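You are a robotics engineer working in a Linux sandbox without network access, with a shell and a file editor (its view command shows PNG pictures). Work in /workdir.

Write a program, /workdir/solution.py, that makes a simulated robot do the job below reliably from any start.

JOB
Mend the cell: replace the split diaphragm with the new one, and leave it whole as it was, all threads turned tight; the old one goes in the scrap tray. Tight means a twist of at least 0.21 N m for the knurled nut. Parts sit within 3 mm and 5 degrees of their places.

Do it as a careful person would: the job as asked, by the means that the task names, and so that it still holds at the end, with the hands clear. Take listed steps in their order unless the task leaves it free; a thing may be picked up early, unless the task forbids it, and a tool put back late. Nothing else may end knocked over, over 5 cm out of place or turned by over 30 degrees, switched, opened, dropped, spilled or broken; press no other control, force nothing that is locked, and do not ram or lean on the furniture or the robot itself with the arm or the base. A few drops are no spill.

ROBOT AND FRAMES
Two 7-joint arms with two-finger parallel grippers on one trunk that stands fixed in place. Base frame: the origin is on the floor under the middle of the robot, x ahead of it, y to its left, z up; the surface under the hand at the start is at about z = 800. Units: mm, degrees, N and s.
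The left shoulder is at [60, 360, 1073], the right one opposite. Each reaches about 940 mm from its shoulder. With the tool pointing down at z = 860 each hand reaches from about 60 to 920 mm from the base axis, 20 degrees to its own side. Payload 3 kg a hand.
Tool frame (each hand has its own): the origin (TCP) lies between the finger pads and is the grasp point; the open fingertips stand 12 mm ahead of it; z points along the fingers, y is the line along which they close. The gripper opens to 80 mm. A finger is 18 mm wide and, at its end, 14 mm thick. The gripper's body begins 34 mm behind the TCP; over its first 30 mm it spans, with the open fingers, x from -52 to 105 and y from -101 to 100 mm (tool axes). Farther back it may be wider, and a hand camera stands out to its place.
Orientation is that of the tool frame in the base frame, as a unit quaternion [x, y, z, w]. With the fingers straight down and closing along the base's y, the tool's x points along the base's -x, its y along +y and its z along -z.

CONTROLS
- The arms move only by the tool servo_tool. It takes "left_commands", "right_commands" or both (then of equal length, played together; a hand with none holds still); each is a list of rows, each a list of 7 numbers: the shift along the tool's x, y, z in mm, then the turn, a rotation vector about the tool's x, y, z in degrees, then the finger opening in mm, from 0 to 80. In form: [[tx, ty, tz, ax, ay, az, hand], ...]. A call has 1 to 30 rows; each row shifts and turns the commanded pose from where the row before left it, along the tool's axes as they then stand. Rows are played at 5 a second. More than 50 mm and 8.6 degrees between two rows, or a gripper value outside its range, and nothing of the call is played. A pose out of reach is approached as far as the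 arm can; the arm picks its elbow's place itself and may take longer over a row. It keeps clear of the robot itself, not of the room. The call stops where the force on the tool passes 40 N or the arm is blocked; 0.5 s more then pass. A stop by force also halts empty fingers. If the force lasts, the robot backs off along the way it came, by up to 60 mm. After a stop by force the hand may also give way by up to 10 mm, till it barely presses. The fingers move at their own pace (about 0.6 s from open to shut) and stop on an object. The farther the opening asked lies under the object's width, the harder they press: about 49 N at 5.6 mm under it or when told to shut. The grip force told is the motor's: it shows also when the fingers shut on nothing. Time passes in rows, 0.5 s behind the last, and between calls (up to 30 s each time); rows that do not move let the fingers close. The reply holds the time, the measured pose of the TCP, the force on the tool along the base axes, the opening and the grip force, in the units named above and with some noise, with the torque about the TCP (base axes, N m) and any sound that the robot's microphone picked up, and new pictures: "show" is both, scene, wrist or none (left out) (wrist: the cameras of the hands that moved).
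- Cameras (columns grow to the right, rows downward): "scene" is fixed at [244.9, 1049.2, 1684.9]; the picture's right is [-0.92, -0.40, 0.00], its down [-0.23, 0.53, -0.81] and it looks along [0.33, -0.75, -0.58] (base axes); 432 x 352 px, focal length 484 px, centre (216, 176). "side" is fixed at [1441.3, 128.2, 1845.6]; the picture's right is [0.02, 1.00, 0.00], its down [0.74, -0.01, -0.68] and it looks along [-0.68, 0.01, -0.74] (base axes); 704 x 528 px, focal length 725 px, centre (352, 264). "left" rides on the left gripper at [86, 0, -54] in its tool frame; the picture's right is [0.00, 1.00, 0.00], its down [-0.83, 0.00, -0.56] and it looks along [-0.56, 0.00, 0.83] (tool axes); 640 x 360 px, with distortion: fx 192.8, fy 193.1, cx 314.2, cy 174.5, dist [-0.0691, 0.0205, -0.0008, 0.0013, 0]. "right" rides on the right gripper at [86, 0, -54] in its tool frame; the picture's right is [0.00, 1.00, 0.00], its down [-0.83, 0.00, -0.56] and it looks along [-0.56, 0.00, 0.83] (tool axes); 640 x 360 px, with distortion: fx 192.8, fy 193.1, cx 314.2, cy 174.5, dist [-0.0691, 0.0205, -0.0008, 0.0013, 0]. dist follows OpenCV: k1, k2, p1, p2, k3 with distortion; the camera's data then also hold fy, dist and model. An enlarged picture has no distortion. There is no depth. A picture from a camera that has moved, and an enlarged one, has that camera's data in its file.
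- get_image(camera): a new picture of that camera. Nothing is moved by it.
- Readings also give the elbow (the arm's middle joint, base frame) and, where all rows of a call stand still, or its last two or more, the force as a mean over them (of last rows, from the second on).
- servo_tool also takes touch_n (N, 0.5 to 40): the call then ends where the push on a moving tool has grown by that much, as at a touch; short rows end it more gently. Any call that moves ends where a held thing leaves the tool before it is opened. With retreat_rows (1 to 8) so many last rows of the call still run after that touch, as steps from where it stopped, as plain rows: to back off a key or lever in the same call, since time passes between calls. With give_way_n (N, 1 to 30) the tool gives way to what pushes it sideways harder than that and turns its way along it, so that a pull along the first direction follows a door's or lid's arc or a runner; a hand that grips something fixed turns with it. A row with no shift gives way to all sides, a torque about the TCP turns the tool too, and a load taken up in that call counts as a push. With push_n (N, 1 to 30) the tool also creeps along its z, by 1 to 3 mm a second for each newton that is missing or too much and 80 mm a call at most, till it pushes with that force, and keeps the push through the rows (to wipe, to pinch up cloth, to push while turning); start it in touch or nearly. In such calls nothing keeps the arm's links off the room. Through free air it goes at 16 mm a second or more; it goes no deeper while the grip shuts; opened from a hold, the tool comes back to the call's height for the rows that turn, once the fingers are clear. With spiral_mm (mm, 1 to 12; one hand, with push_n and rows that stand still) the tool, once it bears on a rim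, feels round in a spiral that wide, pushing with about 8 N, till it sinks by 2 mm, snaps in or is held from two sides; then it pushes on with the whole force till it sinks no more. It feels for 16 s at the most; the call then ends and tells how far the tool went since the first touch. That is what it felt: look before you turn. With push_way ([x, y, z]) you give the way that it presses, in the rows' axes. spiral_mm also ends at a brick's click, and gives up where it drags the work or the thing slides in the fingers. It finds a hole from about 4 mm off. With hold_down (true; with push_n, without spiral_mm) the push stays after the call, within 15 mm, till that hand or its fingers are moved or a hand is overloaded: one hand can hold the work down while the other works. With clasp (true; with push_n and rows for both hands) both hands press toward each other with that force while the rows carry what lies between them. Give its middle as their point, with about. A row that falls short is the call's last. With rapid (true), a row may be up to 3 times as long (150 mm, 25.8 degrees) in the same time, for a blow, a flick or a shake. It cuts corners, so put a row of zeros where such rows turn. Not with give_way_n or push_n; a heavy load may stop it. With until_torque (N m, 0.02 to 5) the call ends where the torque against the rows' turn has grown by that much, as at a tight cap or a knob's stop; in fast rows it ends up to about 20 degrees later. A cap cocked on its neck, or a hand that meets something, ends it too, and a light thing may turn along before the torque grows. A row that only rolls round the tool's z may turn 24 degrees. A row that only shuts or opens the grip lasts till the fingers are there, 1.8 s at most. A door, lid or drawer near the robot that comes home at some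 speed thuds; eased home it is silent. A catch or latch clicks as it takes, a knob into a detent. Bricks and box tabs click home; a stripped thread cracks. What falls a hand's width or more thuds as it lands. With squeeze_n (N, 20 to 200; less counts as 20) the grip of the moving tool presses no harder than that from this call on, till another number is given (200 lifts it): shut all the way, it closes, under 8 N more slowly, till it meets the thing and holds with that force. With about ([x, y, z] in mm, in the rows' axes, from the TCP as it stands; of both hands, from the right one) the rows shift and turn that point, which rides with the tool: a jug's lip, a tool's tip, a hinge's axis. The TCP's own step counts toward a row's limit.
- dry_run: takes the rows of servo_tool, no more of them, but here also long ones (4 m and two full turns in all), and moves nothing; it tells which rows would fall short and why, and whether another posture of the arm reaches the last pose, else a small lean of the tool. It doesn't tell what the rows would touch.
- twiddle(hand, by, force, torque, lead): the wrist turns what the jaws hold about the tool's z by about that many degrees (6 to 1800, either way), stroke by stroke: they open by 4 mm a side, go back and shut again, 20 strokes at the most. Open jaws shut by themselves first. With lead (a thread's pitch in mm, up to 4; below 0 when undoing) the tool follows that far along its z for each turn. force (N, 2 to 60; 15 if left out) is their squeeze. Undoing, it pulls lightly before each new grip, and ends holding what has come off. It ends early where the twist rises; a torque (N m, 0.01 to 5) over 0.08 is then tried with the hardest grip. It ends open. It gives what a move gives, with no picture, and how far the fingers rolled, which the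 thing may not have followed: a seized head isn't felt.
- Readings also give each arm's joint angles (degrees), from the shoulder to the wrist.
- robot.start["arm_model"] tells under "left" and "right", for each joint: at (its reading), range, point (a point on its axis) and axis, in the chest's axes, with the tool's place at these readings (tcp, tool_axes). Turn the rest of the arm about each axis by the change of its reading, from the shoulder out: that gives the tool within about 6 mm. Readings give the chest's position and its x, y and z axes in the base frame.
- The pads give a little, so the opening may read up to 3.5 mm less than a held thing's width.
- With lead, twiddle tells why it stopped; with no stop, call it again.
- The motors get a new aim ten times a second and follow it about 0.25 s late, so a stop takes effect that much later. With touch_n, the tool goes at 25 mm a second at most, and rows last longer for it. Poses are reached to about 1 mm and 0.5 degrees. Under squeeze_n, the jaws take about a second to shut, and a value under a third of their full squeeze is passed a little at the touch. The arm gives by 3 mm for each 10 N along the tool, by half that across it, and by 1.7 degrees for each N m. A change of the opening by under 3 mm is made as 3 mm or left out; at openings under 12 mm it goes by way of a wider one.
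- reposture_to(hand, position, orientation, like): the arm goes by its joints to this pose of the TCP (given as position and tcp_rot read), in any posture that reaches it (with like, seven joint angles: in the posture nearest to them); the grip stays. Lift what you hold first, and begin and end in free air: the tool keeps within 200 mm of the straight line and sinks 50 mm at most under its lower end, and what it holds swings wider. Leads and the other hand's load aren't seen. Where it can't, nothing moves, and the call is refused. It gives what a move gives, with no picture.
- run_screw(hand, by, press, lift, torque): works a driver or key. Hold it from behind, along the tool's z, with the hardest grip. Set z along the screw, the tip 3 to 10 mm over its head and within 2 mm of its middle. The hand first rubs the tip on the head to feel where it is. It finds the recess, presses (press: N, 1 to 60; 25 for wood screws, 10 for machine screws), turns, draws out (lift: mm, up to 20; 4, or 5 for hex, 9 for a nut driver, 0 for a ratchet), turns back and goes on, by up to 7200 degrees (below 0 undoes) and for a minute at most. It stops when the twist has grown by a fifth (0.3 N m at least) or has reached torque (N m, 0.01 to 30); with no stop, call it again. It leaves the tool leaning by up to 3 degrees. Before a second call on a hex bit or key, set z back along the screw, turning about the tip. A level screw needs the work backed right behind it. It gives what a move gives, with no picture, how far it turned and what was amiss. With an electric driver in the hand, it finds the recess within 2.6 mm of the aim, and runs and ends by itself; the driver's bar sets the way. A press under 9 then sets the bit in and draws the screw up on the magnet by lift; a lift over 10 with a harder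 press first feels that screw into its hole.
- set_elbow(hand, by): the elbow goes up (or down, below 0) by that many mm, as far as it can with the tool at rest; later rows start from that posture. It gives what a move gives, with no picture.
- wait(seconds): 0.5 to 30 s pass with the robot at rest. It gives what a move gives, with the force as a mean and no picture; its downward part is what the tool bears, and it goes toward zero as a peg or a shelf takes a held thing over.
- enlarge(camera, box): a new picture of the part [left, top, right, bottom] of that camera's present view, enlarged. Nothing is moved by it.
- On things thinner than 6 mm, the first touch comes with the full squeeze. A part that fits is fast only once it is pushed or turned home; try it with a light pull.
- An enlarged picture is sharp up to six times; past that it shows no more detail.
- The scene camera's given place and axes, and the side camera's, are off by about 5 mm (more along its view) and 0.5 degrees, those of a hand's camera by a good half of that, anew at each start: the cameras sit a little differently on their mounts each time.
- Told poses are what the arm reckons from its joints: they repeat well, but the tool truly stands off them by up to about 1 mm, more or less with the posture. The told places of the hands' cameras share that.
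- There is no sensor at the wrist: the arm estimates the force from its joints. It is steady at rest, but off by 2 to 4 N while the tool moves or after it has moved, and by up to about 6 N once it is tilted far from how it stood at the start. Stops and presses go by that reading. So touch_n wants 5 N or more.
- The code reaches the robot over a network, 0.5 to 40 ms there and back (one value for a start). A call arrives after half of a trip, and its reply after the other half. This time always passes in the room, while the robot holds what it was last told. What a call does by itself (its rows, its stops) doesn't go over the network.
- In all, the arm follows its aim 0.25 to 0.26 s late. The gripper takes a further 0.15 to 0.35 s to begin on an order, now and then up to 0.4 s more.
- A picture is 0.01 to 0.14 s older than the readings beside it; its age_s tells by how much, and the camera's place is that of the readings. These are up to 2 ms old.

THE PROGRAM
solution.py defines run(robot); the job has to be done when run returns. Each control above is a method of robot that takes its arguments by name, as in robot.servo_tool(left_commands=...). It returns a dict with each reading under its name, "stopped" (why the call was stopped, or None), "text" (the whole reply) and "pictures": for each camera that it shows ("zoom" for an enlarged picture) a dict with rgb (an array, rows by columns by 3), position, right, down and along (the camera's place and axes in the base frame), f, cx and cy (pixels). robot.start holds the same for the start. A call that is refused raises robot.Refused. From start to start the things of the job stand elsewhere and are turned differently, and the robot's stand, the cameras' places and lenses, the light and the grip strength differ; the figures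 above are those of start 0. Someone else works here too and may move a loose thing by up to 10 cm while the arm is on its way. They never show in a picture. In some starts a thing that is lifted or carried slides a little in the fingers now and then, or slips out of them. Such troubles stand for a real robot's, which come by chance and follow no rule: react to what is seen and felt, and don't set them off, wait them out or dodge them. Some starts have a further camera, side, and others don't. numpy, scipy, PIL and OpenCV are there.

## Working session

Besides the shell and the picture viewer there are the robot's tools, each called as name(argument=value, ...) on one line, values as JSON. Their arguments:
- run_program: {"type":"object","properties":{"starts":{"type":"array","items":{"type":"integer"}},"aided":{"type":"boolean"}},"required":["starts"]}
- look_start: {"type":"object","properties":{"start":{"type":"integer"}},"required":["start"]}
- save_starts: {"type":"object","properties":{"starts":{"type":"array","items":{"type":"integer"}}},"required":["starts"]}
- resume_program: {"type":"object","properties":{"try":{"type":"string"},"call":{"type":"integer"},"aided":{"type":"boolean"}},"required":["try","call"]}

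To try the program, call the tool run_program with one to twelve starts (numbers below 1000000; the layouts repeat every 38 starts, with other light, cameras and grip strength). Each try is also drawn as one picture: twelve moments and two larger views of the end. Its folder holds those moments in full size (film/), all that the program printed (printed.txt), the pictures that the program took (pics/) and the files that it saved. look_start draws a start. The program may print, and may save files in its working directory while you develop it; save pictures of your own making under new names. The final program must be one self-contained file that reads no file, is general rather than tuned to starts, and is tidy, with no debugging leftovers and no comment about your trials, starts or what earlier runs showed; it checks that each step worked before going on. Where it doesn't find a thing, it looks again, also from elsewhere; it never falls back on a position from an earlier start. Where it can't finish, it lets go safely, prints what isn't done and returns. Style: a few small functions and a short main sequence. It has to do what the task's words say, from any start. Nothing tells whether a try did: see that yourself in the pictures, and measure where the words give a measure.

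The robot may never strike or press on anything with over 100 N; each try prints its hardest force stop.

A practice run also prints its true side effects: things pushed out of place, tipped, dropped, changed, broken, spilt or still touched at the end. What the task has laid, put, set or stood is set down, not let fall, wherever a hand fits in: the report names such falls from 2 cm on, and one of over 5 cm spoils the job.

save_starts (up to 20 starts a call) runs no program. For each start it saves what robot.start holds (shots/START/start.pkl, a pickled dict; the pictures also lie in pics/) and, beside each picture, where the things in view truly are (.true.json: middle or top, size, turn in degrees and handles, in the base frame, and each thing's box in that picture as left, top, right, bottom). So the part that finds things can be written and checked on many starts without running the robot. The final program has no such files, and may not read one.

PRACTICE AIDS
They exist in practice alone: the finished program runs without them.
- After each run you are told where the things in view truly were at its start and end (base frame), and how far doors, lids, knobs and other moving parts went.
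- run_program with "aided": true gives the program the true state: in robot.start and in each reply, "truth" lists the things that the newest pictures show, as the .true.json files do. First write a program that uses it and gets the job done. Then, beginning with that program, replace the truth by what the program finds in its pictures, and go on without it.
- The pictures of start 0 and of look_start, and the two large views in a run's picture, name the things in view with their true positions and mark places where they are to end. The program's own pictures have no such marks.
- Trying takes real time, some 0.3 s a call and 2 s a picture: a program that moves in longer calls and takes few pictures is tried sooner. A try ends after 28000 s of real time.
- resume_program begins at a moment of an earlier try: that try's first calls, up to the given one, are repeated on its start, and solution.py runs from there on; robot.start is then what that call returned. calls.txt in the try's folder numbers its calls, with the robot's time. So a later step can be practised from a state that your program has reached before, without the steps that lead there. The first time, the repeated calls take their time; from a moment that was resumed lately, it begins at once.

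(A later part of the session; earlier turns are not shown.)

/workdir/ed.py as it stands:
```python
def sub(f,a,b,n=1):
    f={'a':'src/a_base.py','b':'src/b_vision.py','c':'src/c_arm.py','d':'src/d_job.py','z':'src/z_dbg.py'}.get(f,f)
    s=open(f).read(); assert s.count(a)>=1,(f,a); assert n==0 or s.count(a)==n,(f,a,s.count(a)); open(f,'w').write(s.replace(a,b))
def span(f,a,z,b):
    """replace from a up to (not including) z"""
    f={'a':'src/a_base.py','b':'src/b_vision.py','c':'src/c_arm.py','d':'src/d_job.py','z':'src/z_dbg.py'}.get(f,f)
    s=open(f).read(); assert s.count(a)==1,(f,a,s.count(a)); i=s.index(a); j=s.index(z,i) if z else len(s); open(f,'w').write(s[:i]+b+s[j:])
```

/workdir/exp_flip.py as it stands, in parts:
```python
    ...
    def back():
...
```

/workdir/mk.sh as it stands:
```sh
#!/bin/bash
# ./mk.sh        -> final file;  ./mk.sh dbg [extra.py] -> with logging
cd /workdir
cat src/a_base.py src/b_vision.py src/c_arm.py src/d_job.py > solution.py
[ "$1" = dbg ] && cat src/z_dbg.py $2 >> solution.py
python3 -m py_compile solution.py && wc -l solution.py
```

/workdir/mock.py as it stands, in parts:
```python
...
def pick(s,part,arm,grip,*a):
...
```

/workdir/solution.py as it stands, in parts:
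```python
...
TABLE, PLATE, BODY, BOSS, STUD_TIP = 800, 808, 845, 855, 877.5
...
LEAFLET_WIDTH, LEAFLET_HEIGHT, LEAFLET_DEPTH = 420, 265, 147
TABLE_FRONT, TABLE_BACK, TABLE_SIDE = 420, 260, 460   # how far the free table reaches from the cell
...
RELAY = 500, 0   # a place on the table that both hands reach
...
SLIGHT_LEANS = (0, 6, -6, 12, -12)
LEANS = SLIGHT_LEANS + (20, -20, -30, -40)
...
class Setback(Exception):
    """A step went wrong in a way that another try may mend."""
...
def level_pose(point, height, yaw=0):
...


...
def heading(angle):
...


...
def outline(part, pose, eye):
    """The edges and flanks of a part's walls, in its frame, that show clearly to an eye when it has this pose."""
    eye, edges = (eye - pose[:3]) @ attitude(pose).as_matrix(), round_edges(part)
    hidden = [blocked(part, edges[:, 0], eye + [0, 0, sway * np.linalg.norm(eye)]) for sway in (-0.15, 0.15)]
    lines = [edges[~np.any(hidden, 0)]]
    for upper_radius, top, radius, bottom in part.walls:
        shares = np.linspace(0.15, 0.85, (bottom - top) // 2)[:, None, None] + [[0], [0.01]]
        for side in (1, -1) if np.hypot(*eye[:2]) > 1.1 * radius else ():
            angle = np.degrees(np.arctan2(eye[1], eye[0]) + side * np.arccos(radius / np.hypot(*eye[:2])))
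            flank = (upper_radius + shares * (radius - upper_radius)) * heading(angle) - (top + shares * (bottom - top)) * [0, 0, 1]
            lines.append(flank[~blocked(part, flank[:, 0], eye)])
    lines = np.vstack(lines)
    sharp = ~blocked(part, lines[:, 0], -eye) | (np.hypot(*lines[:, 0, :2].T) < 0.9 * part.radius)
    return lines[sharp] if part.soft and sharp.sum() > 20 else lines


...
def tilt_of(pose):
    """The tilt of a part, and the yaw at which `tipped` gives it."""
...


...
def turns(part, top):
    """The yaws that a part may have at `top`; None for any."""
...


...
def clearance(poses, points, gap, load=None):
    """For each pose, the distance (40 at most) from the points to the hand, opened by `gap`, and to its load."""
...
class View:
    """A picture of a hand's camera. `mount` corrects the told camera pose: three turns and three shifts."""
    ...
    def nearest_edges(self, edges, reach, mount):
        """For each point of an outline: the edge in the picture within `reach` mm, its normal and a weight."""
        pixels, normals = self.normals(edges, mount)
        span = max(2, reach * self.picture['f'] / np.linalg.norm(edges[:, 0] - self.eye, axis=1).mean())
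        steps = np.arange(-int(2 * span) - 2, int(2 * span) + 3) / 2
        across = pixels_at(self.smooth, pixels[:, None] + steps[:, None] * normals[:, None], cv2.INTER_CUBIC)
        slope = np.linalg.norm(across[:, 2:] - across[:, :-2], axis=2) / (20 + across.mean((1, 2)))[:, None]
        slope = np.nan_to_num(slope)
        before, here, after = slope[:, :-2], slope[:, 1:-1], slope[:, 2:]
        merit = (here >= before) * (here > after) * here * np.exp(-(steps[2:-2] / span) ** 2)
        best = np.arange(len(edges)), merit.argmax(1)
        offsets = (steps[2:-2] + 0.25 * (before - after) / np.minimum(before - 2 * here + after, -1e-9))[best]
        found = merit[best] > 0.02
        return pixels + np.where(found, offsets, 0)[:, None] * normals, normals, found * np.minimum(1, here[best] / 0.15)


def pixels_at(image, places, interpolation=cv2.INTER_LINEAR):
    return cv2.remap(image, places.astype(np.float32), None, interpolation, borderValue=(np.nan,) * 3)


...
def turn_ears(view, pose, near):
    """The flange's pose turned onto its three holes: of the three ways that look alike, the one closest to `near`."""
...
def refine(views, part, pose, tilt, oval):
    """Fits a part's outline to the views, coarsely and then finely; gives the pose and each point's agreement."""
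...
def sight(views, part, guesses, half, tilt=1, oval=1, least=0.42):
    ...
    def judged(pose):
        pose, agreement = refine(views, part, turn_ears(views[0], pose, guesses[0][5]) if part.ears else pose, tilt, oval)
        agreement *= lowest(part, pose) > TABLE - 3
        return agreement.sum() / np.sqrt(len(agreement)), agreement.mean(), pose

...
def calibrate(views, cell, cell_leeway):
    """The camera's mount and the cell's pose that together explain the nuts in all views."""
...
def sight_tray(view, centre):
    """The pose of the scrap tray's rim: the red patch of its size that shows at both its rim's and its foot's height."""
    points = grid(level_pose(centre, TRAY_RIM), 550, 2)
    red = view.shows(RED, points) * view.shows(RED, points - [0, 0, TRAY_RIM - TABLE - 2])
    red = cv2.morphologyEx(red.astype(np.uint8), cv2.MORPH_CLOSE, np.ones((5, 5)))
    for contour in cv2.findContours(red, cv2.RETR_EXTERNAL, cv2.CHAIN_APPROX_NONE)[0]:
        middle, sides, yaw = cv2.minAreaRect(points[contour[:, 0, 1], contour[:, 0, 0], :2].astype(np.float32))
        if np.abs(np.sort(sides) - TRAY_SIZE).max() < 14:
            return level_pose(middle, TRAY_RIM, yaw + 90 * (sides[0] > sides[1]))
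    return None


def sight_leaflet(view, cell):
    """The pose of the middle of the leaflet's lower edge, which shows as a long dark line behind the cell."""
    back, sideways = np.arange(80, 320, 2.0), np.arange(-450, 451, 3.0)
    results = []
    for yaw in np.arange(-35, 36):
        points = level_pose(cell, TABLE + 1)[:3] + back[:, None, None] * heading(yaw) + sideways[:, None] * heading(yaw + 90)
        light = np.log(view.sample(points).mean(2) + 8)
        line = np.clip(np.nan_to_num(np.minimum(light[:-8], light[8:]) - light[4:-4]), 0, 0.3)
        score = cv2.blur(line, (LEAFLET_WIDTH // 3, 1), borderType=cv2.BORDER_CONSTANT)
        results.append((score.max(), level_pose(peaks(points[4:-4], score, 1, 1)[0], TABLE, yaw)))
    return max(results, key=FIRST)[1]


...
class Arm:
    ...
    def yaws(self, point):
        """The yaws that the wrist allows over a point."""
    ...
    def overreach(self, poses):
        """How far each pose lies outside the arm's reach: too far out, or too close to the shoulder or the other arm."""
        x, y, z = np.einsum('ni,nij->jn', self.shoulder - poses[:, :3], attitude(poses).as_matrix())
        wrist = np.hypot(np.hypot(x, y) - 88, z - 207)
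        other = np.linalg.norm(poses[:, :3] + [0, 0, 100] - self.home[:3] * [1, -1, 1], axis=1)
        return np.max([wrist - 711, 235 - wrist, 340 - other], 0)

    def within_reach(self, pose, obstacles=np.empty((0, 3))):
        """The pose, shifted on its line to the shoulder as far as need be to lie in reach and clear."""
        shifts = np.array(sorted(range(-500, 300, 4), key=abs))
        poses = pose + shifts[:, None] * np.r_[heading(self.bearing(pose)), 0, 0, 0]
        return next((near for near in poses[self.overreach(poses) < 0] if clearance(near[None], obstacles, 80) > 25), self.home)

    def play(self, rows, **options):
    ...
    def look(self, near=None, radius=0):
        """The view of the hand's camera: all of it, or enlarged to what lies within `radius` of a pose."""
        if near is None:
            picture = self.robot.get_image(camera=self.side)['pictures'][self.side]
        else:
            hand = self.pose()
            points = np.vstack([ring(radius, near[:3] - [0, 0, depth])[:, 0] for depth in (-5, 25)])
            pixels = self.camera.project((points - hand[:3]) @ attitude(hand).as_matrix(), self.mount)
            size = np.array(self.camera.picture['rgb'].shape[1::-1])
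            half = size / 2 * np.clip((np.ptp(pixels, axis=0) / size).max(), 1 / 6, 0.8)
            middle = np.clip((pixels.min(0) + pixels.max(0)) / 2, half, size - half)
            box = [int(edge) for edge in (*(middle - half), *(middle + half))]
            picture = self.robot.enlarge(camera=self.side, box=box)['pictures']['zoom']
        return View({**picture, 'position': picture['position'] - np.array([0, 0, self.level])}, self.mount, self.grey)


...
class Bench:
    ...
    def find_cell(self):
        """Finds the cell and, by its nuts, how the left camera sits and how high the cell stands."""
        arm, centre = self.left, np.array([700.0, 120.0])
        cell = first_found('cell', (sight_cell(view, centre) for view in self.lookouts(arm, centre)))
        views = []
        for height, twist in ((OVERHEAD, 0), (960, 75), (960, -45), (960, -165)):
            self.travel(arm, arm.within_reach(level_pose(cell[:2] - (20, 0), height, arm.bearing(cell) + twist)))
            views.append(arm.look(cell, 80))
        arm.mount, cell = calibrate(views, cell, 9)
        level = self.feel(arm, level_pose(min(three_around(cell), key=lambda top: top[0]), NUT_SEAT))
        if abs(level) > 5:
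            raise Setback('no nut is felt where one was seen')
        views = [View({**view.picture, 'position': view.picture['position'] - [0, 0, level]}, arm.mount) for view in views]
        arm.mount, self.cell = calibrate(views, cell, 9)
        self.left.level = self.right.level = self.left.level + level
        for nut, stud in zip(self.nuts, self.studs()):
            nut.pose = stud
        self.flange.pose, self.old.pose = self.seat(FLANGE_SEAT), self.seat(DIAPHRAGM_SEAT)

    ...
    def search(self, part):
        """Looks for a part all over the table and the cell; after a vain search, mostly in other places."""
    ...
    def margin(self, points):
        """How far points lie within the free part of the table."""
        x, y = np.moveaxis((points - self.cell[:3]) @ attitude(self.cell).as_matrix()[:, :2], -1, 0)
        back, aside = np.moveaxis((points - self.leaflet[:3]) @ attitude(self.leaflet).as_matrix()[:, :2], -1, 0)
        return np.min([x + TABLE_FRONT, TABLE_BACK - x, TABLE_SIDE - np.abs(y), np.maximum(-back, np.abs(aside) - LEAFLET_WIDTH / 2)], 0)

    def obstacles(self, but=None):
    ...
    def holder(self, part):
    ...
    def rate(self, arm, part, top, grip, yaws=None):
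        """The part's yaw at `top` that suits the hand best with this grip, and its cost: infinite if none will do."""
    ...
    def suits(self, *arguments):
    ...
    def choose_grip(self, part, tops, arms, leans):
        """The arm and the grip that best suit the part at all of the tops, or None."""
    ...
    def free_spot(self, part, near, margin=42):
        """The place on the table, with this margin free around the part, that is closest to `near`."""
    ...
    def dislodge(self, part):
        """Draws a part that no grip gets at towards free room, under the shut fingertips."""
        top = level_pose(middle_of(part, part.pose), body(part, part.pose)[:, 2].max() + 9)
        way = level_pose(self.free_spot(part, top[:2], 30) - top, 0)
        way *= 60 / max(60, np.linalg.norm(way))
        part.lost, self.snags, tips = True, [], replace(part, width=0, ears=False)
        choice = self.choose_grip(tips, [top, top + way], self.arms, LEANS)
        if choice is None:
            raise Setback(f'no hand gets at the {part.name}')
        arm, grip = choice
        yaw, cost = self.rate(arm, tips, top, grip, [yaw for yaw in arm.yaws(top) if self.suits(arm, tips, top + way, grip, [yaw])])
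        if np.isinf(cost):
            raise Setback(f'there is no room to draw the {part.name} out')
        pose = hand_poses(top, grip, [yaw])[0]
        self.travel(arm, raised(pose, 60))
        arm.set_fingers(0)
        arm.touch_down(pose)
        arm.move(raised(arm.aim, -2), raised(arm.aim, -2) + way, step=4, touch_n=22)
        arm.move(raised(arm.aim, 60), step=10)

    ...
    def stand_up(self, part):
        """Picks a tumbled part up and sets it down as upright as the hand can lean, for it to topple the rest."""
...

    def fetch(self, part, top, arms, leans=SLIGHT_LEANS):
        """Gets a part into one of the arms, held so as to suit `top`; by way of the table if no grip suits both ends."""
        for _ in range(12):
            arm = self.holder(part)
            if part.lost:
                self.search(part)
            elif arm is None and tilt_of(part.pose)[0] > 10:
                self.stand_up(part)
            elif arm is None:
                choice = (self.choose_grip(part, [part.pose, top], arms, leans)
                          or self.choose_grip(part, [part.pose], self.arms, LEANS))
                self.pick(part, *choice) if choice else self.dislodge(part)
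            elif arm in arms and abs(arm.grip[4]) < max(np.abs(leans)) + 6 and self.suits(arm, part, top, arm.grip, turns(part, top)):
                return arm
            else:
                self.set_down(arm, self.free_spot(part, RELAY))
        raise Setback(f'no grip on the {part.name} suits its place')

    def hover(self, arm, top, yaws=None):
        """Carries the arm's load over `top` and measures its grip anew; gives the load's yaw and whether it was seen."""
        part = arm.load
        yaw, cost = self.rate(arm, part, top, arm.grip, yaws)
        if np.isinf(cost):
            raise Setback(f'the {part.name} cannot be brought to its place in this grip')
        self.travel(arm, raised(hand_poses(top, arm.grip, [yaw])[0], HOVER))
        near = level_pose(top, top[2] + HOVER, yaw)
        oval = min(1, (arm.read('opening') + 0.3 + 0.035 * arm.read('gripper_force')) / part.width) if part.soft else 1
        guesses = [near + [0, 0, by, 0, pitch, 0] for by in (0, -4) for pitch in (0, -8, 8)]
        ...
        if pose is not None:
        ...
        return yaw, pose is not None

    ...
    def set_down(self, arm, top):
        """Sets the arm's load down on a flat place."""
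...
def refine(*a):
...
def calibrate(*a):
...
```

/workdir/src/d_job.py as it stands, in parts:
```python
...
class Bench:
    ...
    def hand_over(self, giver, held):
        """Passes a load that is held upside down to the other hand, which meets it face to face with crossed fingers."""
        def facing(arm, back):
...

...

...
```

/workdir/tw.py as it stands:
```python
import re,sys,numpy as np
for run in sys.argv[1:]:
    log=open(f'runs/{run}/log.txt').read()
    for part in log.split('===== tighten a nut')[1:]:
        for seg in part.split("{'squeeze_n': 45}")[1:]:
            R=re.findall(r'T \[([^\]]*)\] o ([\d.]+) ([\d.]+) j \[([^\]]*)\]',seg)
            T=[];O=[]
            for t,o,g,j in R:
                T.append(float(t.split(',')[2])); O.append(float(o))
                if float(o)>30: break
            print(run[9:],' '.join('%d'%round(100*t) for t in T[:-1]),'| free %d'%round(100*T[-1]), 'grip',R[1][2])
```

```bash
cd /workdir && cat > /tmp/e.py <<'EOF'
from ed import *
sub('a', """            flank = (upper_radius + shares * (radius - upper_radius)) * heading(angle) - (top + shares * (bottom - top)) * [0, 0, 1]
""", """            flank = radii * heading(angle) - depths * [0, 0, 1]
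""")
sub('a', """[:, None, None] + [[0], [0.01]]
""", """[:, None, None] + [[0], [0.01]]
        radii, depths = upper_radius + shares * (radius - upper_radius), top + shares * (bottom - top)
""")
sub('b', """        found = merit[best] > 0.02
        return pixels + np.where(found, offsets, 0)[:, None] * normals, normals, found * np.minimum(1, here[best] / 0.15)
""", """        weights = (merit[best] > 0.02) * np.minimum(1, here[best] / 0.15)
        return pixels + np.where(weights > 0, offsets, 0)[:, None] * normals, normals, weights
""")
sub('b', """        pose, agreement = refine(views, part, turn_ears(views[0], pose, guesses[0][5]) if part.ears else pose, tilt, oval)
""", """        pose = turn_ears(views[0], pose, guesses[0][5]) if part.ears else pose
        pose, agreement = refine(views, part, pose, tilt, oval)
""")
sub('b', '''"""The pose of the scrap tray's rim: the red patch of its size that shows at both its rim's and its foot's height."""''',
 '''"""The pose of the scrap tray's rim: the red patch of its size that shows at the height of both rim and foot."""''')
sub('b', """    results = []
    for yaw in np.arange(-35, 36):
        points = level_pose(cell, TABLE + 1)[:3] + back[:, None, None] * heading(yaw) + sideways[:, None] * heading(yaw + 90)
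""", """    origin, results = level_pose(cell, TABLE + 1)[:3], []
    for yaw in np.arange(-35, 36):
        points = origin + back[:, None, None] * heading(yaw) + sideways[:, None] * heading(yaw + 90)
""")
sub('c', '''"""How far each pose lies outside the arm's reach: too far out, or too close to the shoulder or the other arm."""''',
 '''"""How far each pose lies out of reach: too far out, or too close to the shoulder or the other arm."""''')
sub('c', """        return next((near for near in poses[self.overreach(poses) < 0] if clearance(near[None], obstacles, 80) > 25), self.home)
""", """        reached = poses[self.overreach(poses) < 0]
        return next((near for near in reached if clearance(near[None], obstacles, 80) > 25), self.home)
""")
sub('d', """        views = [View({**view.picture, 'position': view.picture['position'] - [0, 0, level]}, arm.mount) for view in views]
        arm.mount, self.cell = calibrate(views, cell, 9)
""", """        arm.mount, self.cell = calibrate([View(lowered(view.picture, level), arm.mount) for view in views], cell, 9)
""")
sub('c', """        return View({**picture, 'position': picture['position'] - np.array([0, 0, self.level])}, self.mount, self.grey)
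""", """        return View(lowered(picture, self.level), self.mount, self.grey)
""")
sub('b', """def pixels_at(""", """def lowered(picture, by):
    return {**picture, 'position': np.subtract(picture['position'], [0, 0, by])}


def pixels_at(""")
sub('d', """        return np.min([x + TABLE_FRONT, TABLE_BACK - x, TABLE_SIDE - np.abs(y), np.maximum(-back, np.abs(aside) - LEAFLET_WIDTH / 2)], 0)
""", """        off_leaflet = np.maximum(-back, np.abs(aside) - LEAFLET_WIDTH / 2)
        return np.min([x + TABLE_FRONT, TABLE_BACK - x, TABLE_SIDE - np.abs(y), off_leaflet], 0)
""")
sub('d', """        yaw, cost = self.rate(arm, tips, top, grip, [yaw for yaw in arm.yaws(top) if self.suits(arm, tips, top + way, grip, [yaw])])
""", """        yaws = [yaw for yaw in arm.yaws(top) if self.suits(arm, tips, top + way, grip, [yaw])]
        yaw, cost = self.rate(arm, tips, top, grip, yaws)
""")
span('d', """    def fetch(self""", """    def hover(self""", '''    def take_up(self, part, top, arms, leans):
        """Picks a part up, if it can so as to suit `top`; one that lies badly it only brings to lie better."""
        if tilt_of(part.pose)[0] > 10:
            self.stand_up(part)
        elif choice := (self.choose_grip(part, [part.pose, top], arms, leans)
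                        or self.choose_grip(part, [part.pose], self.arms, LEANS)):
            self.pick(part, *choice)
        else:
            self.dislodge(part)

    def fetch(self, part, top, arms, leans=SLIGHT_LEANS):
        """Gets a part into one of the arms, held to suit `top`; by way of the table if no grip suits both ends."""
        for _ in range(12):
            arm = self.holder(part)
            if part.lost:
                self.search(part)
            elif arm is None:
                self.take_up(part, top, arms, leans)
            elif (arm in arms and abs(arm.grip[4]) < max(np.abs(leans)) + 6
                  and self.suits(arm, part, top, arm.grip, turns(part, top))):
                return arm
            else:
                self.set_down(arm, self.free_spot(part, RELAY))
        raise Setback(f'no grip on the {part.name} suits its place')

''')
sub('d', '''"""Carries the arm's load over `top` and measures its grip anew; gives the load's yaw and whether it was seen."""''',
 '''"""Carries the arm's load over `top` and measures the grip anew; gives its yaw and whether it was seen."""''')
EOF
PYTHONPATH=. python3 /tmp/e.py; python3 --version; awk 'length > 120 {print FILENAME": "FNR": "length}' src/[a-d]*.py; ./mk.sh dbg; python3 -m pyflakes solution.py 2>&1 | head; sed -i "s/{'squeeze_n': 45}/{'squeeze_n': 200}/" tw.py; time python3 mock.py 2>&1 | cut -c1-170
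```

```text
Python 3.13.15
src/d_job.py: 271: 121
1397 solution.py
python3.13: No module named pyflakes
0 ok t=394 ['spl:l0@12', 'new:l-6@-53'] [] over -0 leaf 20 ('fit the new diaphragm',) [(-90, 150), (-140, 100), (-20, 150), (-140, 240)] 4s
1 ok t=410 ['spl:r0@24', 'new:l-6@-41'] [] over -25 leaf 40 ('find the tray and the new diaphragm',) [(-80, 150), (-10, 150), (-60, 220), (40, 240)] 3s
2 ok t=394 ['spl:l12@-42', 'new:l0@48'] [] over -0 leaf 40 ('find the tray and the new diaphragm',) [(-90, 140), (-160, 140), (-90, 210), (10, 180)] 3s
3 ok t=411 ['spl:r0@24', 'new:l0@-18'] [] over -8 leaf 12 ('screw a nut on',) [(-90, 150), (-20, 150), (-70, 220), (-180, 0)] 4s
4 ok t=410 ['spl:r0@24', 'new:l0@0'] [] over 26 leaf 40 ('find the tray and the new diaphragm',) [(-100, 150), (-30, 150), (-140, 90), (-70, 250)] 3s
5 ok t=410 ['spl:r0@23', 'new:l0@30'] [] over -1 leaf 40 ('find the tray and the new diaphragm',) [(-90, 150), (-140, 100), (-20, 150), (-110, 250)] 3s
6 ok t=394 ['spl:l0@12', 'new:l0@0'] [] over -1 leaf 40 ('find the tray and the new diaphragm',) [(-90, 150), (-20, 150), (-90, 220), (10, 250)] 3s
7 ok t=393 ['spl:l0@12', 'new:l12@0'] [] over -2 leaf 40 ('find the tray and the new diaphragm',) [(-90, 140), (-160, 140), (-90, 210), (10, 180)] 3s
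8 ok t=409 ['spl:r0@18', 'new:l0@36'] [] over -0 leaf 37 ('fit the new diaphragm',) [(-60, 150), (-50, 220), (10, 150), (50, 250)] 3s
9 ok t=429 ['spl:r6@24', 'new:r0@0', 'new:l0@0', 'nut:l8@0'] [(8, 120)] over -0 leaf 40 ('find the tray and the new diaphragm',) [(-90, 150), (-140, 100), (-20, 150), (-1
10 ok t=412 ['spl:r0@-30', 'new:l-12@-186'] [] over -0 leaf 4 ('fit the new diaphragm',) [(-80, 150), (-10, 150), (-60, 220), (40, 240)] 3s
11 ok t=410 ['spl:r6@24', 'new:l0@-36'] [] over -0 leaf 12 ('screw a nut on',) [(-90, 150), (-150, 110), (-20, 150), (-110, 250)] 3s
12 ok t=395 ['spl:l0@-30', 'new:l0@6'] [] over -27 leaf 9 ('screw a nut on',) [(-60, 150), (-40, 220), (10, 150), (-20, 320)] 4s
13 ok t=437 ['spl:r0@24', 'new:r6@12', 'new:l0@0'] [] over -0 leaf 12 ('screw a nut on',) [(-90, 150), (-20, 150), (-90, 220), (10, 250)] 4s
14 ok t=394 ['spl:l0@18', 'new:l0@0'] [] over -0 leaf 11 ('screw a nut on',) [(-60, 150), (-70, 220), (10, 150), (20, 270)] 3s
15 ok t=410 ['spl:r0@24', 'new:l0@24'] [] over -26 leaf 12 ('screw a nut on',) [(-50, 150), (-30, 220), (20, 150), (-10, 320)] 4s
16 ok t=394 ['spl:l0@18', 'new:l0@0'] [] over -1 leaf 12 ('screw a nut on',) [(-70, 150), (-70, 220), (0, 150), (20, 270)] 4s
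17 ok t=393 ['spl:l0@12', 'new:l0@-90'] [] over -2 leaf 12 ('screw a nut on',) [(-90, 140), (-160, 140), (-90, 210), (10, 180)] 4s
18 ok t=394 ['spl:l0@24', 'new:l0@-78'] [] over -0 leaf 12 ('screw a nut on',) [(-90, 140), (-90, 210), (-20, 150), (10, 250)] 4s
19 ok t=397 ['spl:l0@18', 'new:l-12@-155'] [] over -0 leaf 12 ('screw a nut on',) [(-90, 150), (-20, 150), (-90, 220), (10, 250)] 4s
20 ok t=393 ['spl:l12@-48', 'new:l0@84'] [] over -0 leaf 8 ('scrap the split diaphragm',) [(-90, 150), (-140, 100), (-20, 150), (-140, 240)] 4s
21 ok t=411 ['spl:r0@24', 'new:l0@0'] [] over -0 leaf 40 ('find the tray and the new diaphragm',) [(-90, 150), (-20, 150), (-80, 220), (20, 250)] 3s
22 ok t=396 ['spl:l0@24', 'new:l0@0'] [] over -4 leaf 11 ('screw a nut on',) [(-70, 150), (-50, 220), (0, 150), (-30, 320)] 3s
23 ok t=395 ['spl:l0@18', 'new:l-12@-77'] [] over -0 leaf 9 ('fit the new diaphragm',) [(-30, 150), (-40, 220), (30, 190), (-60, 320)] 3s
24 ok t=394 ['spl:l0@12', 'new:l0@0'] [] over -1 leaf 11 ('undo a nut',) [(-90, 140), (-160, 140), (-90, 210), (10, 180)] 3s
25 ok t=396 ['spl:l0@12', 'new:l0@6'] [] over -0 leaf 40 ('find the tray and the new diaphragm',) [(-90, 150), (-20, 150), (-90, 220), (10, 250)] 3s
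26 ok t=408 ['spl:r0@24', 'new:l0@0'] [] over -1 leaf 12 ('screw a nut on',) [(-60, 140), (-50, 210), (10, 150), (-30, 310)] 4s
27 ok t=435 ['spl:r0@30', 'new:r12@54', 'new:l0@0'] [] over -0 leaf 16 ('fit the new diaphragm',) [(-90, 150), (-150, 110), (-20, 150), (-140, 240)] 4s
28 ok t=410 ['spl:r0@18', 'new:l0@0'] [] over -0 leaf 12 ('screw a nut on',) [(-100, 150), (-30, 150), (-90, 220), (10, 250)] 4s
29 ok t=434 ['spl:l0@12', 'spl:r0@0', 'new:l0@-36'] [] over -1 leaf 12 ('undo a nut',) [(-90, 150), (-140, 100), (-20, 150), (-140, 240)] 5s
30 ok t=407 ['spl:r0@18', 'new:l0@24'] [] over 2 leaf 12 ('screw a nut on',) [(-100, 150), (-30, 150), (-140, 90), (-80, 250)] 4s
31 ok t=409 ['spl:r0@24', 'new:l6@12'] [] over -3 leaf 12 ('screw a nut on',) [(-80, 160), (-10, 150), (-140, 70), (-30, 250)] 4s
32 ok t=436 ['spl:l0@24', 'new:r12@36', 'new:l0@0'] [] over -0 leaf 12 ('screw a nut on',) [(-90, 140), (-160, 140), (-90, 210), (10, 180)] 4s
33 ok t=410 ['spl:r0@24', 'new:l0@12'] [] over -10 leaf 28 ('fit the new diaphragm',) [(-80, 150), (-10, 150), (-60, 220), (40, 240)] 4s
34 ok t=396 ['spl:l0@12', 'new:l0@0'] [] over -2 leaf 12 ('screw a nut on',) [(-60, 150), (-60, 220), (10, 150), (-80, 320)] 4s
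35 ok t=395 ['spl:l0@12', 'new:l0@90'] [] over -1 leaf 12 ('screw a nut on',) [(-80, 150), (-10, 150), (-70, 220), (20, 270)] 4s
36 ok t=392 ['spl:l0@-23', 'new:l0@18'] [] over -10 leaf 28 ('fit the new diaphragm',) [(-90, 140), (-80, 210), (-20, 150), (-180, 20)] 4s
37 ok t=403 ['spl:r0@24', 'new:l0@36', 'nut:l12@-6'] [(12, 120)] over -1 leaf 19 ('screw a nut on',) [(-100, 150), (-30, 150), (-140, 90), (-80, 250)] 4s
real	2m19.563s
user	2m18.644s
sys	0m0.541s
```

```bash
cd /workdir && sed -n 271p src/d_job.py && cat > /tmp/e.py <<'EOF'
from ed import *
sub('d', '"""Passes a load that is held upside down to the other hand, which meets it face to face with crossed fingers."""', '"""Passes a load that is held upside down to the other hand, which faces it with crossed fingers."""')
EOF
PYTHONPATH=. python3 /tmp/e.py; ./mk.sh dbg
```

```text
        """Passes a load that is held upside down to the other hand, which meets it face to face with crossed fingers."""
1397 solution.py
```

run_program(starts=[761,763,764,765,766,771,773,774,775,776,777,778])

```text
start 761: the program ran to its end; ended at 886 s after 523 calls; force stops 0; side effects: none; picture: runs/034_start761/film.png
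truly, at the start (base frame, mm): new diaphragm middle [594.0, -94.0, 805.0], turned 33.0 degrees; clamp flange middle [661.0, 33.0, 869.0], turned -92.0 degrees; knurled nut middle [702.0, 32.0, 876.0], turned -92.0 degrees; knurled nut middle [619.0, -12.0, 876.0], turned -92.0 degrees; knurled nut middle [623.0, 82.0, 876.0], turned -92.0 degrees; split diaphragm middle [648.0, 34.0, 852.0], turned -92.0 degrees; scrap tray top [614.0, -295.0, 803.0], turned -92.0 degrees; scrap tray middle [614.0, -295.0, 815.0], turned -92.0 degrees
truly, at the end (base frame, mm): new diaphragm middle [648.0, 34.0, 852.0], turned 110.0 degrees; clamp flange middle [661.0, 34.0, 869.0], turned -92.0 degrees; knurled nut middle [702.0, 32.0, 876.0], turned -71.0 degrees; knurled nut middle [619.0, -12.0, 876.0], turned -78.0 degrees; knurled nut middle [623.0, 82.0, 876.0], turned -76.0 degrees; split diaphragm middle [614.0, -295.0, 809.0], turned -96.0 degrees; scrap tray top [614.0, -295.0, 803.0], turned -92.0 degrees; retest tray middle [550.0, -608.0, 817.0], turned -94.0 degrees
truly, parts that move: lab balance tare button slides from 0 (shut) to 2 (open) mm: -0 at the start, -0 to -0 on the way, -0 at the end
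The cell is mended.

start 763: the program ran to its end; ended at 857 s after 491 calls; force stops 0; side effects: none; picture: runs/034_start763/film.png
truly, at the start (base frame, mm): new diaphragm middle [616.0, -128.0, 805.0], turned 7.0 degrees; clamp flange middle [669.0, 28.0, 869.0], turned -93.0 degrees; knurled nut middle [709.0, 26.0, 876.0], turned -93.0 degrees; knurled nut middle [626.0, -16.0, 876.0], turned -93.0 degrees; knurled nut middle [631.0, 77.0, 876.0], turned -93.0 degrees; split diaphragm middle [655.0, 29.0, 852.0], turned -93.0 degrees; scrap tray top [616.0, -299.0, 803.0], turned -93.0 degrees; scrap tray middle [616.0, -299.0, 815.0], turned -93.0 degrees
truly, at the end (base frame, mm): new diaphragm middle [655.0, 29.0, 852.0], turned 4.0 degrees; clamp flange middle [669.0, 28.0, 869.0], turned -93.0 degrees; knurled nut middle [709.0, 26.0, 876.0], turned -72.0 degrees; knurled nut middle [626.0, -16.0, 876.0], turned -73.0 degrees; knurled nut middle [631.0, 77.0, 876.0], turned -82.0 degrees; split diaphragm middle [616.0, -300.0, 809.0], turned -102.0 degrees; scrap tray top [617.0, -299.0, 803.0], turned -93.0 degrees; retest tray middle [547.0, -611.0, 817.0], turned -95.0 degrees; scrap tray middle [617.0, -299.0, 815.0], turned -93.0 degrees
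truly, parts that move: lab balance tare button slides from 0 (shut) to 2 (open) mm: -0 at the start, -0 to -0 on the way, -0 at the end
The cell is mended.

start 764: the program ran to its end; ended at 882 s after 513 calls; force stops 0; side effects: none; picture: runs/034_start764/film.png
truly, at the start (base frame, mm): new diaphragm middle [484.0, -223.0, 805.0], turned 147.0 degrees; clamp flange middle [655.0, -33.0, 869.0], turned -96.0 degrees; knurled nut middle [696.0, -37.0, 876.0], turned -96.0 degrees; knurled nut middle [610.0, -75.0, 876.0], turned -96.0 degrees; knurled nut middle [621.0, 18.0, 876.0], turned -96.0 degrees; split diaphragm middle [642.0, -31.0, 852.0], turned -96.0 degrees; scrap tray top [587.0, -357.0, 803.0], turned -96.0 degrees; scrap tray middle [587.0, -357.0, 815.0], turned -96.0 degrees; retest tray middle [502.0, -665.0, 817.0], turned -98.0 degrees
truly, at the end (base frame, mm): new diaphragm middle [642.0, -31.0, 852.0], turned 129.0 degrees; clamp flange middle [656.0, -33.0, 869.0], turned -96.0 degrees; knurled nut middle [696.0, -37.0, 876.0], turned -80.0 degrees; knurled nut middle [610.0, -75.0, 876.0], turned -81.0 degrees; knurled nut middle [621.0, 18.0, 876.0], turned -83.0 degrees; split diaphragm middle [586.0, -356.0, 809.0], turned -102.0 degrees; scrap tray top [587.0, -357.0, 803.0], turned -96.0 degrees; retest tray middle [502.0, -665.0, 817.0], turned -98.0 degrees; scrap tray middle [587.0, -357.0, 815.0], turned -96.0 degrees
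truly, parts that move: lab balance tare button slides from 0 (shut) to 2 (open) mm: -0 at the start, -0 to -0 on the way, -0 at the end
The cell is mended.

start 765: the program ran to its end; ended at 883 s after 496 calls; force stops 0; side effects: none; picture: runs/034_start765/film.png
truly, at the start (base frame, mm): new diaphragm middle [581.0, -31.0, 805.0], turned 121.0 degrees; clamp flange middle [730.0, 36.0, 869.0], turned -94.0 degrees; knurled nut middle [771.0, 34.0, 876.0], turned -94.0 degrees; knurled nut middle [687.0, -8.0, 876.0], turned -94.0 degrees; knurled nut middle [693.0, 86.0, 876.0], turned -94.0 degrees; split diaphragm middle [717.0, 37.0, 852.0], turned -94.0 degrees; scrap tray top [675.0, -291.0, 803.0], turned -94.0 degrees; scrap tray middle [675.0, -291.0, 815.0], turned -94.0 degrees; retest tray middle [604.0, -602.0, 817.0], turned -96.0 degrees
truly, at the end (base frame, mm): new diaphragm middle [717.0, 37.0, 852.0], turned 130.0 degrees; clamp flange middle [731.0, 36.0, 869.0], turned -94.0 degrees; knurled nut middle [771.0, 34.0, 876.0], turned -73.0 degrees; knurled nut middle [687.0, -8.0, 876.0], turned -70.0 degrees; knurled nut middle [693.0, 86.0, 876.0], turned -61.0 degrees; split diaphragm middle [676.0, -291.0, 809.0], turned -101.0 degrees; scrap tray top [675.0, -291.0, 803.0], turned -94.0 degrees; retest tray middle [604.0, -602.0, 817.0], turned -96.0 degrees
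truly, parts that move: lab balance tare button slides from 0 (shut) to 2 (open) mm: -0 at the start, -0 to -0 on the way, -0 at the end
The cell is mended.

start 766: the program ran to its end; ended at 883 s after 518 calls; force stops 0; side effects: none; picture: runs/034_start766/film.png
truly, at the start (base frame, mm): new diaphragm middle [512.0, 168.0, 805.0], turned -77.0 degrees; clamp flange middle [697.0, 225.0, 869.0], turned -88.0 degrees; knurled nut middle [738.0, 226.0, 876.0], turned -88.0 degrees; knurled nut middle [659.0, 176.0, 876.0], turned -88.0 degrees; knurled nut middle [656.0, 270.0, 876.0], turned -88.0 degrees; split diaphragm middle [684.0, 224.0, 852.0], turned -88.0 degrees; scrap tray top [759.0, 50.0, 803.0], turned -75.0 degrees; scrap tray middle [759.0, 50.0, 815.0], turned -75.0 degrees
truly, at the end (base frame, mm): new diaphragm middle [685.0, 224.0, 852.0], turned -58.0 degrees; clamp flange middle [698.0, 225.0, 869.0], turned -88.0 degrees; knurled nut middle [738.0, 226.0, 876.0], turned -67.0 degrees; knurled nut middle [659.0, 176.0, 876.0], turned -67.0 degrees; knurled nut middle [656.0, 270.0, 876.0], turned -61.0 degrees; split diaphragm middle [758.0, 49.0, 809.0], turned -130.0 degrees; scrap tray top [759.0, 50.0, 803.0], turned -75.0 degrees; retest tray middle [639.0, -423.0, 817.0], turned -90.0 degrees
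The cell is mended.

start 771: the program ran to its end; ended at 1023 s after 557 calls; force stops 0; side effects: none; picture: runs/034_start771/film.png
truly, at the start (base frame, mm): new diaphragm middle [674.0, -46.0, 805.0], turned 84.0 degrees; clamp flange middle [740.0, 103.0, 869.0], turned -89.0 degrees; knurled nut middle [781.0, 104.0, 876.0], turned -89.0 degrees; knurled nut middle [701.0, 56.0, 876.0], turned -89.0 degrees; knurled nut middle [699.0, 149.0, 876.0], turned -89.0 degrees; split diaphragm middle [727.0, 103.0, 852.0], turned -89.0 degrees; scrap tray top [716.0, -227.0, 803.0], turned -89.0 degrees; scrap tray middle [716.0, -227.0, 815.0], turned -89.0 degrees
truly, at the end (base frame, mm): new diaphragm middle [728.0, 103.0, 852.0], turned 94.0 degrees; clamp flange middle [741.0, 103.0, 869.0], turned -89.0 degrees; knurled nut middle [781.0, 104.0, 876.0], turned -58.0 degrees; knurled nut middle [701.0, 56.0, 876.0], turned -173.0 degrees; knurled nut middle [699.0, 149.0, 876.0], turned -59.0 degrees; split diaphragm middle [716.0, -227.0, 809.0], turned -88.0 degrees; scrap tray top [716.0, -227.0, 803.0], turned -89.0 degrees; retest tray middle [674.0, -543.0, 817.0], turned -91.0 degrees
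truly, parts that move: lab balance tare button slides from 0 (shut) to 2 (open) mm: -0 at the start, -0 to -0 on the way, -0 at the end
A try to screw a nut on failed: the nut slipped out of the fingers.
A try to screw a nut on failed: the nut is not where it was expected.
The cell is mended.

start 773: the program ran to its end; ended at 915 s after 512 calls; force stops 0; side effects: none; picture: runs/034_start773/film.png
truly, at the start (base frame, mm): new diaphragm middle [828.0, -98.0, 805.0], turned 167.0 degrees; clamp flange middle [711.0, 103.0, 869.0], turned -91.0 degrees; knurled nut middle [752.0, 103.0, 876.0], turned -91.0 degrees; knurled nut middle [670.0, 57.0, 876.0], turned -91.0 degrees; knurled nut middle [671.0, 150.0, 876.0], turned -91.0 degrees; split diaphragm middle [698.0, 103.0, 852.0], turned -91.0 degrees; scrap tray top [579.0, -166.0, 803.0], turned -179.0 degrees; scrap tray middle [579.0, -166.0, 815.0], turned -179.0 degrees
truly, at the end (base frame, mm): new diaphragm middle [697.0, 103.0, 852.0], turned -113.0 degrees; clamp flange middle [711.0, 103.0, 869.0], turned -91.0 degrees; knurled nut middle [752.0, 103.0, 876.0], turned -67.0 degrees; knurled nut middle [670.0, 57.0, 876.0], turned 147.0 degrees; knurled nut middle [671.0, 150.0, 876.0], turned -59.0 degrees; split diaphragm middle [579.0, -168.0, 809.0], turned -118.0 degrees; scrap tray top [579.0, -166.0, 803.0], turned -179.0 degrees; retest tray middle [619.0, -541.0, 817.0], turned -93.0 degrees
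The cell is mended.

start 774: the program ran to its end; ended at 903 s after 525 calls; force stops 0; side effects: none; picture: runs/034_start774/film.png
truly, at the start (base frame, mm): new diaphragm middle [512.0, -9.0, 805.0], turned -49.0 degrees; clamp flange middle [663.0, 251.0, 869.0], turned -85.0 degrees; knurled nut middle [704.0, 254.0, 876.0], turned -85.0 degrees; knurled nut middle [627.0, 200.0, 876.0], turned -85.0 degrees; knurled nut middle [619.0, 294.0, 876.0], turned -85.0 degrees; split diaphragm middle [650.0, 249.0, 852.0], turned -85.0 degrees; scrap tray top [723.0, 47.0, 803.0], turned -6.0 degrees; scrap tray middle [723.0, 47.0, 815.0], turned -6.0 degrees; retest tray middle [637.0, -399.0, 817.0], turned -87.0 degrees
truly, at the end (base frame, mm): new diaphragm middle [650.0, 249.0, 852.0], turned 4.0 degrees; clamp flange middle [663.0, 251.0, 869.0], turned -85.0 degrees; knurled nut middle [704.0, 254.0, 876.0], turned -58.0 degrees; knurled nut middle [627.0, 200.0, 876.0], turned -55.0 degrees; knurled nut middle [619.0, 294.0, 876.0], turned -58.0 degrees; split diaphragm middle [724.0, 47.0, 809.0], turned -136.0 degrees; scrap tray top [723.0, 47.0, 803.0], turned -6.0 degrees; retest tray middle [637.0, -399.0, 817.0], turned -87.0 degrees
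The cell is mended.

start 775: the program ran to its end; ended at 950 s after 536 calls; force stops 0; side effects: none; picture: runs/034_start775/film.png
truly, at the start (base frame, mm): new diaphragm middle [537.0, -83.0, 805.0], turned -33.0 degrees; clamp flange middle [636.0, 88.0, 869.0], turned -89.0 degrees; knurled nut middle [676.0, 89.0, 876.0], turned -89.0 degrees; knurled nut middle [596.0, 41.0, 876.0], turned -89.0 degrees; knurled nut middle [595.0, 134.0, 876.0], turned -89.0 degrees; split diaphragm middle [622.0, 88.0, 852.0], turned -89.0 degrees; scrap tray top [609.0, -242.0, 803.0], turned -89.0 degrees; scrap tray middle [609.0, -242.0, 815.0], turned -89.0 degrees; retest tray middle [566.0, -558.0, 817.0], turned -91.0 degrees
truly, at the end (base frame, mm): new diaphragm middle [623.0, 88.0, 852.0], turned 5.0 degrees; clamp flange middle [636.0, 88.0, 869.0], turned -89.0 degrees; knurled nut middle [676.0, 89.0, 876.0], turned -73.0 degrees; knurled nut middle [596.0, 41.0, 876.0], turned 102.0 degrees; knurled nut middle [595.0, 134.0, 876.0], turned -74.0 degrees; split diaphragm middle [610.0, -242.0, 809.0], turned -97.0 degrees; scrap tray top [610.0, -242.0, 803.0], turned -89.0 degrees; retest tray middle [566.0, -558.0, 817.0], turned -91.0 degrees
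truly, parts that move: lab balance tare button slides from 0 (shut) to 2 (open) mm: -0 at the start, -0 to -0 on the way, -0 at the end
A try to lay the nut aside failed: the nut slipped out of the fingers.
The cell is mended.

start 776: the program ran to its end; ended at 940 s after 529 calls; force stops 0; side effects: none; picture: runs/034_start776/film.png
truly, at the start (base frame, mm): new diaphragm middle [520.0, 196.0, 805.0], turned 127.0 degrees; clamp flange middle [675.0, 140.0, 869.0], turned -93.0 degrees; knurled nut middle [715.0, 138.0, 876.0], turned -93.0 degrees; knurled nut middle [632.0, 96.0, 876.0], turned -93.0 degrees; knurled nut middle [637.0, 189.0, 876.0], turned -93.0 degrees; split diaphragm middle [662.0, 141.0, 852.0], turned -93.0 degrees; scrap tray top [664.0, -71.0, 803.0], turned 37.0 degrees; scrap tray middle [664.0, -71.0, 815.0], turned 37.0 degrees
truly, at the end (base frame, mm): new diaphragm middle [662.0, 141.0, 852.0], turned 147.0 degrees; clamp flange middle [675.0, 141.0, 869.0], turned -93.0 degrees; knurled nut middle [715.0, 138.0, 876.0], turned -55.0 degrees; knurled nut middle [632.0, 96.0, 876.0], turned -66.0 degrees; knurled nut middle [637.0, 189.0, 876.0], turned -65.0 degrees; split diaphragm middle [665.0, -72.0, 809.0], turned -149.0 degrees; scrap tray top [665.0, -71.0, 803.0], turned 37.0 degrees; retest tray middle [554.0, -499.0, 817.0], turned -95.0 degrees
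A try to lift the flange off failed: the flange slipped out of the fingers.
A try to fit the flange failed: the flange slipped out of the fingers.
The cell is mended.

start 777: the program ran to its end; ended at 916 s after 534 calls; force stops 0; side effects: none; picture: runs/034_start777/film.png
truly, at the start (base frame, mm): new diaphragm middle [792.0, 136.0, 805.0], turned 148.0 degrees; clamp flange middle [780.0, 270.0, 869.0], turned -85.0 degrees; knurled nut middle [820.0, 274.0, 876.0], turned -85.0 degrees; knurled nut middle [744.0, 220.0, 876.0], turned -85.0 degrees; knurled nut middle [736.0, 313.0, 876.0], turned -85.0 degrees; split diaphragm middle [766.0, 269.0, 852.0], turned -85.0 degrees; scrap tray top [668.0, -7.0, 803.0], turned 10.0 degrees; scrap tray middle [668.0, -7.0, 815.0], turned 10.0 degrees
truly, at the end (base frame, mm): new diaphragm middle [767.0, 269.0, 852.0], turned -97.0 degrees; clamp flange middle [779.0, 270.0, 869.0], turned -85.0 degrees; knurled nut middle [820.0, 274.0, 876.0], turned -52.0 degrees; knurled nut middle [744.0, 220.0, 876.0], turned -71.0 degrees; knurled nut middle [736.0, 313.0, 876.0], turned -23.0 degrees; split diaphragm middle [667.0, -6.0, 809.0], turned -115.0 degrees; scrap tray top [668.0, -7.0, 803.0], turned 10.0 degrees
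A try to screw a nut on failed: the nut slipped out of the fingers.
The cell is mended.

start 778: the program ran to its end; ended at 1028 s after 585 calls; force stops 0; side effects: none; picture: runs/034_start778/film.png
truly, at the start (base frame, mm): new diaphragm middle [712.0, 19.0, 805.0], turned -177.0 degrees; clamp flange middle [696.0, 151.0, 869.0], turned -85.0 degrees; knurled nut middle [736.0, 155.0, 876.0], turned -85.0 degrees; knurled nut middle [660.0, 101.0, 876.0], turned -85.0 degrees; knurled nut middle [651.0, 194.0, 876.0], turned -85.0 degrees; split diaphragm middle [683.0, 150.0, 852.0], turned -85.0 degrees; scrap tray top [680.0, -114.0, 803.0], turned 65.0 degrees; scrap tray middle [680.0, -114.0, 815.0], turned 65.0 degrees
truly, at the end (base frame, mm): new diaphragm middle [683.0, 150.0, 852.0], turned -85.0 degrees; clamp flange middle [697.0, 151.0, 869.0], turned -85.0 degrees; knurled nut middle [736.0, 155.0, 876.0], turned -72.0 degrees; knurled nut middle [660.0, 101.0, 876.0], turned -65.0 degrees; knurled nut middle [651.0, 194.0, 876.0], turned -180.0 degrees; split diaphragm middle [681.0, -114.0, 809.0], turned -179.0 degrees; scrap tray top [681.0, -114.0, 803.0], turned 65.0 degrees; retest tray middle [673.0, -499.0, 817.0], turned -87.0 degrees
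A try to screw a nut on failed: the nut slipped out of the fingers.
The cell is mended.
```

```bash
cd /workdir; python3 tw.py $(cd runs; ls -d 034_*) | cut -c1-200; cat runs/034_start771/printed.txt; ls runs/034_start771 | head -40
```

```text
761 4 1 24 30 29 36 42 57 78 62 40 40 50 | free 2 grip 40.3
761 26 21 17 22 18 7 9 9 36 43 58 38 47 49 32 30 32 17 6 4 -4 10 46 58 | free -7 grip 34.1
761 8 21 24 12 10 42 50 68 56 45 37 34 34 30 15 12 10 8 24 38 71 45 29 30 36 28 8 24 -1 0 2 23 48 56 41 38 26 26 27 10 18 7 -3 25 50 45 41 21 37 36 10 21 14 6 1 27 54 | free 14 grip 36.1
763 31 39 4 31 41 48 53 52 71 76 69 59 47 37 30 24 31 37 6 18 55 65 68 62 | free 12 grip 39.3
763 40 53 57 57 57 49 21 23 1 16 26 41 57 46 52 48 40 40 27 41 20 6 3 32 56 | free 2 grip 40.9
763 -11 40 20 15 29 42 66 61 47 62 58 48 | free 6 grip 40.5
764 10 24 2 13 32 34 44 46 54 60 78 66 59 42 34 16 15 1 -1 -10 10 28 69 54 44 36 28 34 21 21 14 3 17 40 61 | free 3 grip 36.3
764 42 58 50 47 39 25 5 7 16 51 64 69 62 58 53 39 34 33 23 12 8 3 26 46 65 | free 11 grip 44.9
764 18 8 -4 -3 5 37 46 37 47 45 45 37 35 26 21 15 7 -6 13 41 60 60 37 45 | free 7 grip 38.0
765 36 45 12 23 38 49 57 56 58 77 72 75 69 55 41 50 42 37 33 26 39 61 74 57 67 63 | free 22 grip 29.4
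765 36 42 36 25 51 66 76 75 42 60 55 47 43 39 30 32 24 49 61 67 68 66 | free 25 grip 35.4
765 14 36 21 29 45 52 58 52 50 62 54 49 37 51 40 34 27 37 57 70 69 58 60 | free 25 grip 35.5
766 3 23 37 -5 17 11 -5 -25 -19 15 24 29 41 50 33 51 25 11 24 15 10 1 -4 13 35 53 49 | free 4 grip 34.0
766 0 21 13 5 7 18 -7 21 30 35 44 25 33 39 37 29 20 24 22 9 -4 -7 21 45 38 50 20 34 | free 2 grip 33.5
766 -20 16 17 1 9 -1 -7 -15 33 43 41 38 29 27 20 24 27 14 11 3 -24 1 38 50 46 19 28 30 27 7 8 -6 -22 5 35 | free 2 grip 32.0
771 7 9 10 23 32 45 64 59 51 45 41 30 22 17 15 1 0 22 39 62 | free 5 grip 36.0
771 -5 13 6 -1 23 15 43 42 46 66 23 45 33 30 22 20 7 7 35 54 | free 9 grip 31.7
771 -1 23 -3 -7 17 35 38 43 37 35 32 42 35 | free 4 grip 36.3
773 -13 6 -7 14 25 36 28 27 40 45 42 32 47 40 28 9 16 12 6 -2 21 42 | free 1 grip 32.3
773 -4 10 8 9 31 46 49 50 45 42 35 37 32 28 18 12 -6 9 27 46 43 | free -3 grip 38.0
773 -7 18 9 11 5 11 53 60 42 45 37 44 22 34 22 18 21 6 11 32 38 | free 4 grip 34.0
774 21 22 -4 -1 25 23 27 37 27 59 59 52 41 52 31 44 23 31 20 10 2 34 57 50 44 | free -4 grip 30.5
774 2 36 24 22 8 10 -8 5 25 44 41 47 48 35 33 23 32 26 10 14 -3 2 47 66 51 46 35 33 22 25 14 10 -1 9 29 38 48 | free 8 grip 31.9
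774 -6 22 14 -1 24 37 53 63 45 43 44 28 25 9 21 9 -2 21 32 41 41 41 44 45 19 25 20 11 4 20 24 47 | free 0 grip 31.6
775 33 23 17 5 27 17 25 48 21 44 61 65 41 51 45 32 19 18 8 19 3 34 49 35 47 57 21 40 16 31 9 5 3 23 43 54 47 31 30 34 22 22 31 1 11 30 54 58 61 | free 21 grip 31.9
775 8 43 20 39 21 32 36 3 24 61 52 55 53 49 50 | free 12 grip 31.3
775 -9 22 22 19 20 15 44 17 50 62 61 44 43 53 22 32 48 | free 26 grip 30.5
776 -25 7 1 20 30 36 50 53 50 47 47 30 36 12 18 15 17 35 | free 11 grip 38.7
776 -10 25 21 16 3 3 26 34 47 47 52 30 37 29 23 9 13 6 -2 -11 -6 14 36 25 26 21 9 8 -1 -3 -3 -10 -6 20 37 42 | free -4 grip 32.3
776 7 13 -2 -17 5 35 54 58 67 35 48 38 31 | free -11 grip 33.5
777 15 15 14 31 37 43 47 59 58 72 55 47 41 41 31 34 11 -3 2 14 43 64 81 | free 21 grip 37.2
777 27 53 41 42 39 16 13 1 34 53 63 76 87 62 59 34 34 27 20 19 11 3 24 48 61 49 38 29 28 36 23 22 18 3 27 46 70 38 37 32 39 34 24 27 16 9 27 62 | free 28 grip 40.0
777 22 57 59 63 70 41 49 26 28 20 8 -1 29 41 67 58 46 56 | free 15 grip 44.2
778 23 38 43 34 17 -11 7 15 32 31 57 61 84 66 44 43 31 37 28 21 15 11 17 33 56 62 56 52 | free 9 grip 32.9
778 16 44 38 49 45 45 38 18 16 26 48 64 70 54 52 46 46 41 45 24 23 13 3 33 45 59 48 43 41 28 36 10 15 9 2 24 51 61 | free 11 grip 39.4
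778 11 35 29 26 39 59 65 66 64 49 42 57 37 41 32 26 23 9 34 59 62 | free 21 grip 33.7
A try to screw a nut on failed: the nut slipped out of the fingers.
A try to screw a nut on failed: the nut is not where it was expected.
The cell is mended.
calls.txt
film
film.png
log.txt
pics
printed.txt
solution.py
state_117.pkl
state_124.pkl
state_160.pkl
state_168.pkl
state_18.pkl
state_183.pkl
state_203.pkl
state_227.pkl
state_244.pkl
state_300.pkl
state_356.pkl
state_37.pkl
state_484.pkl
state_511.pkl
state_537.pkl
state_556.pkl
state_74.pkl
state_81.pkl
views.pkl
```

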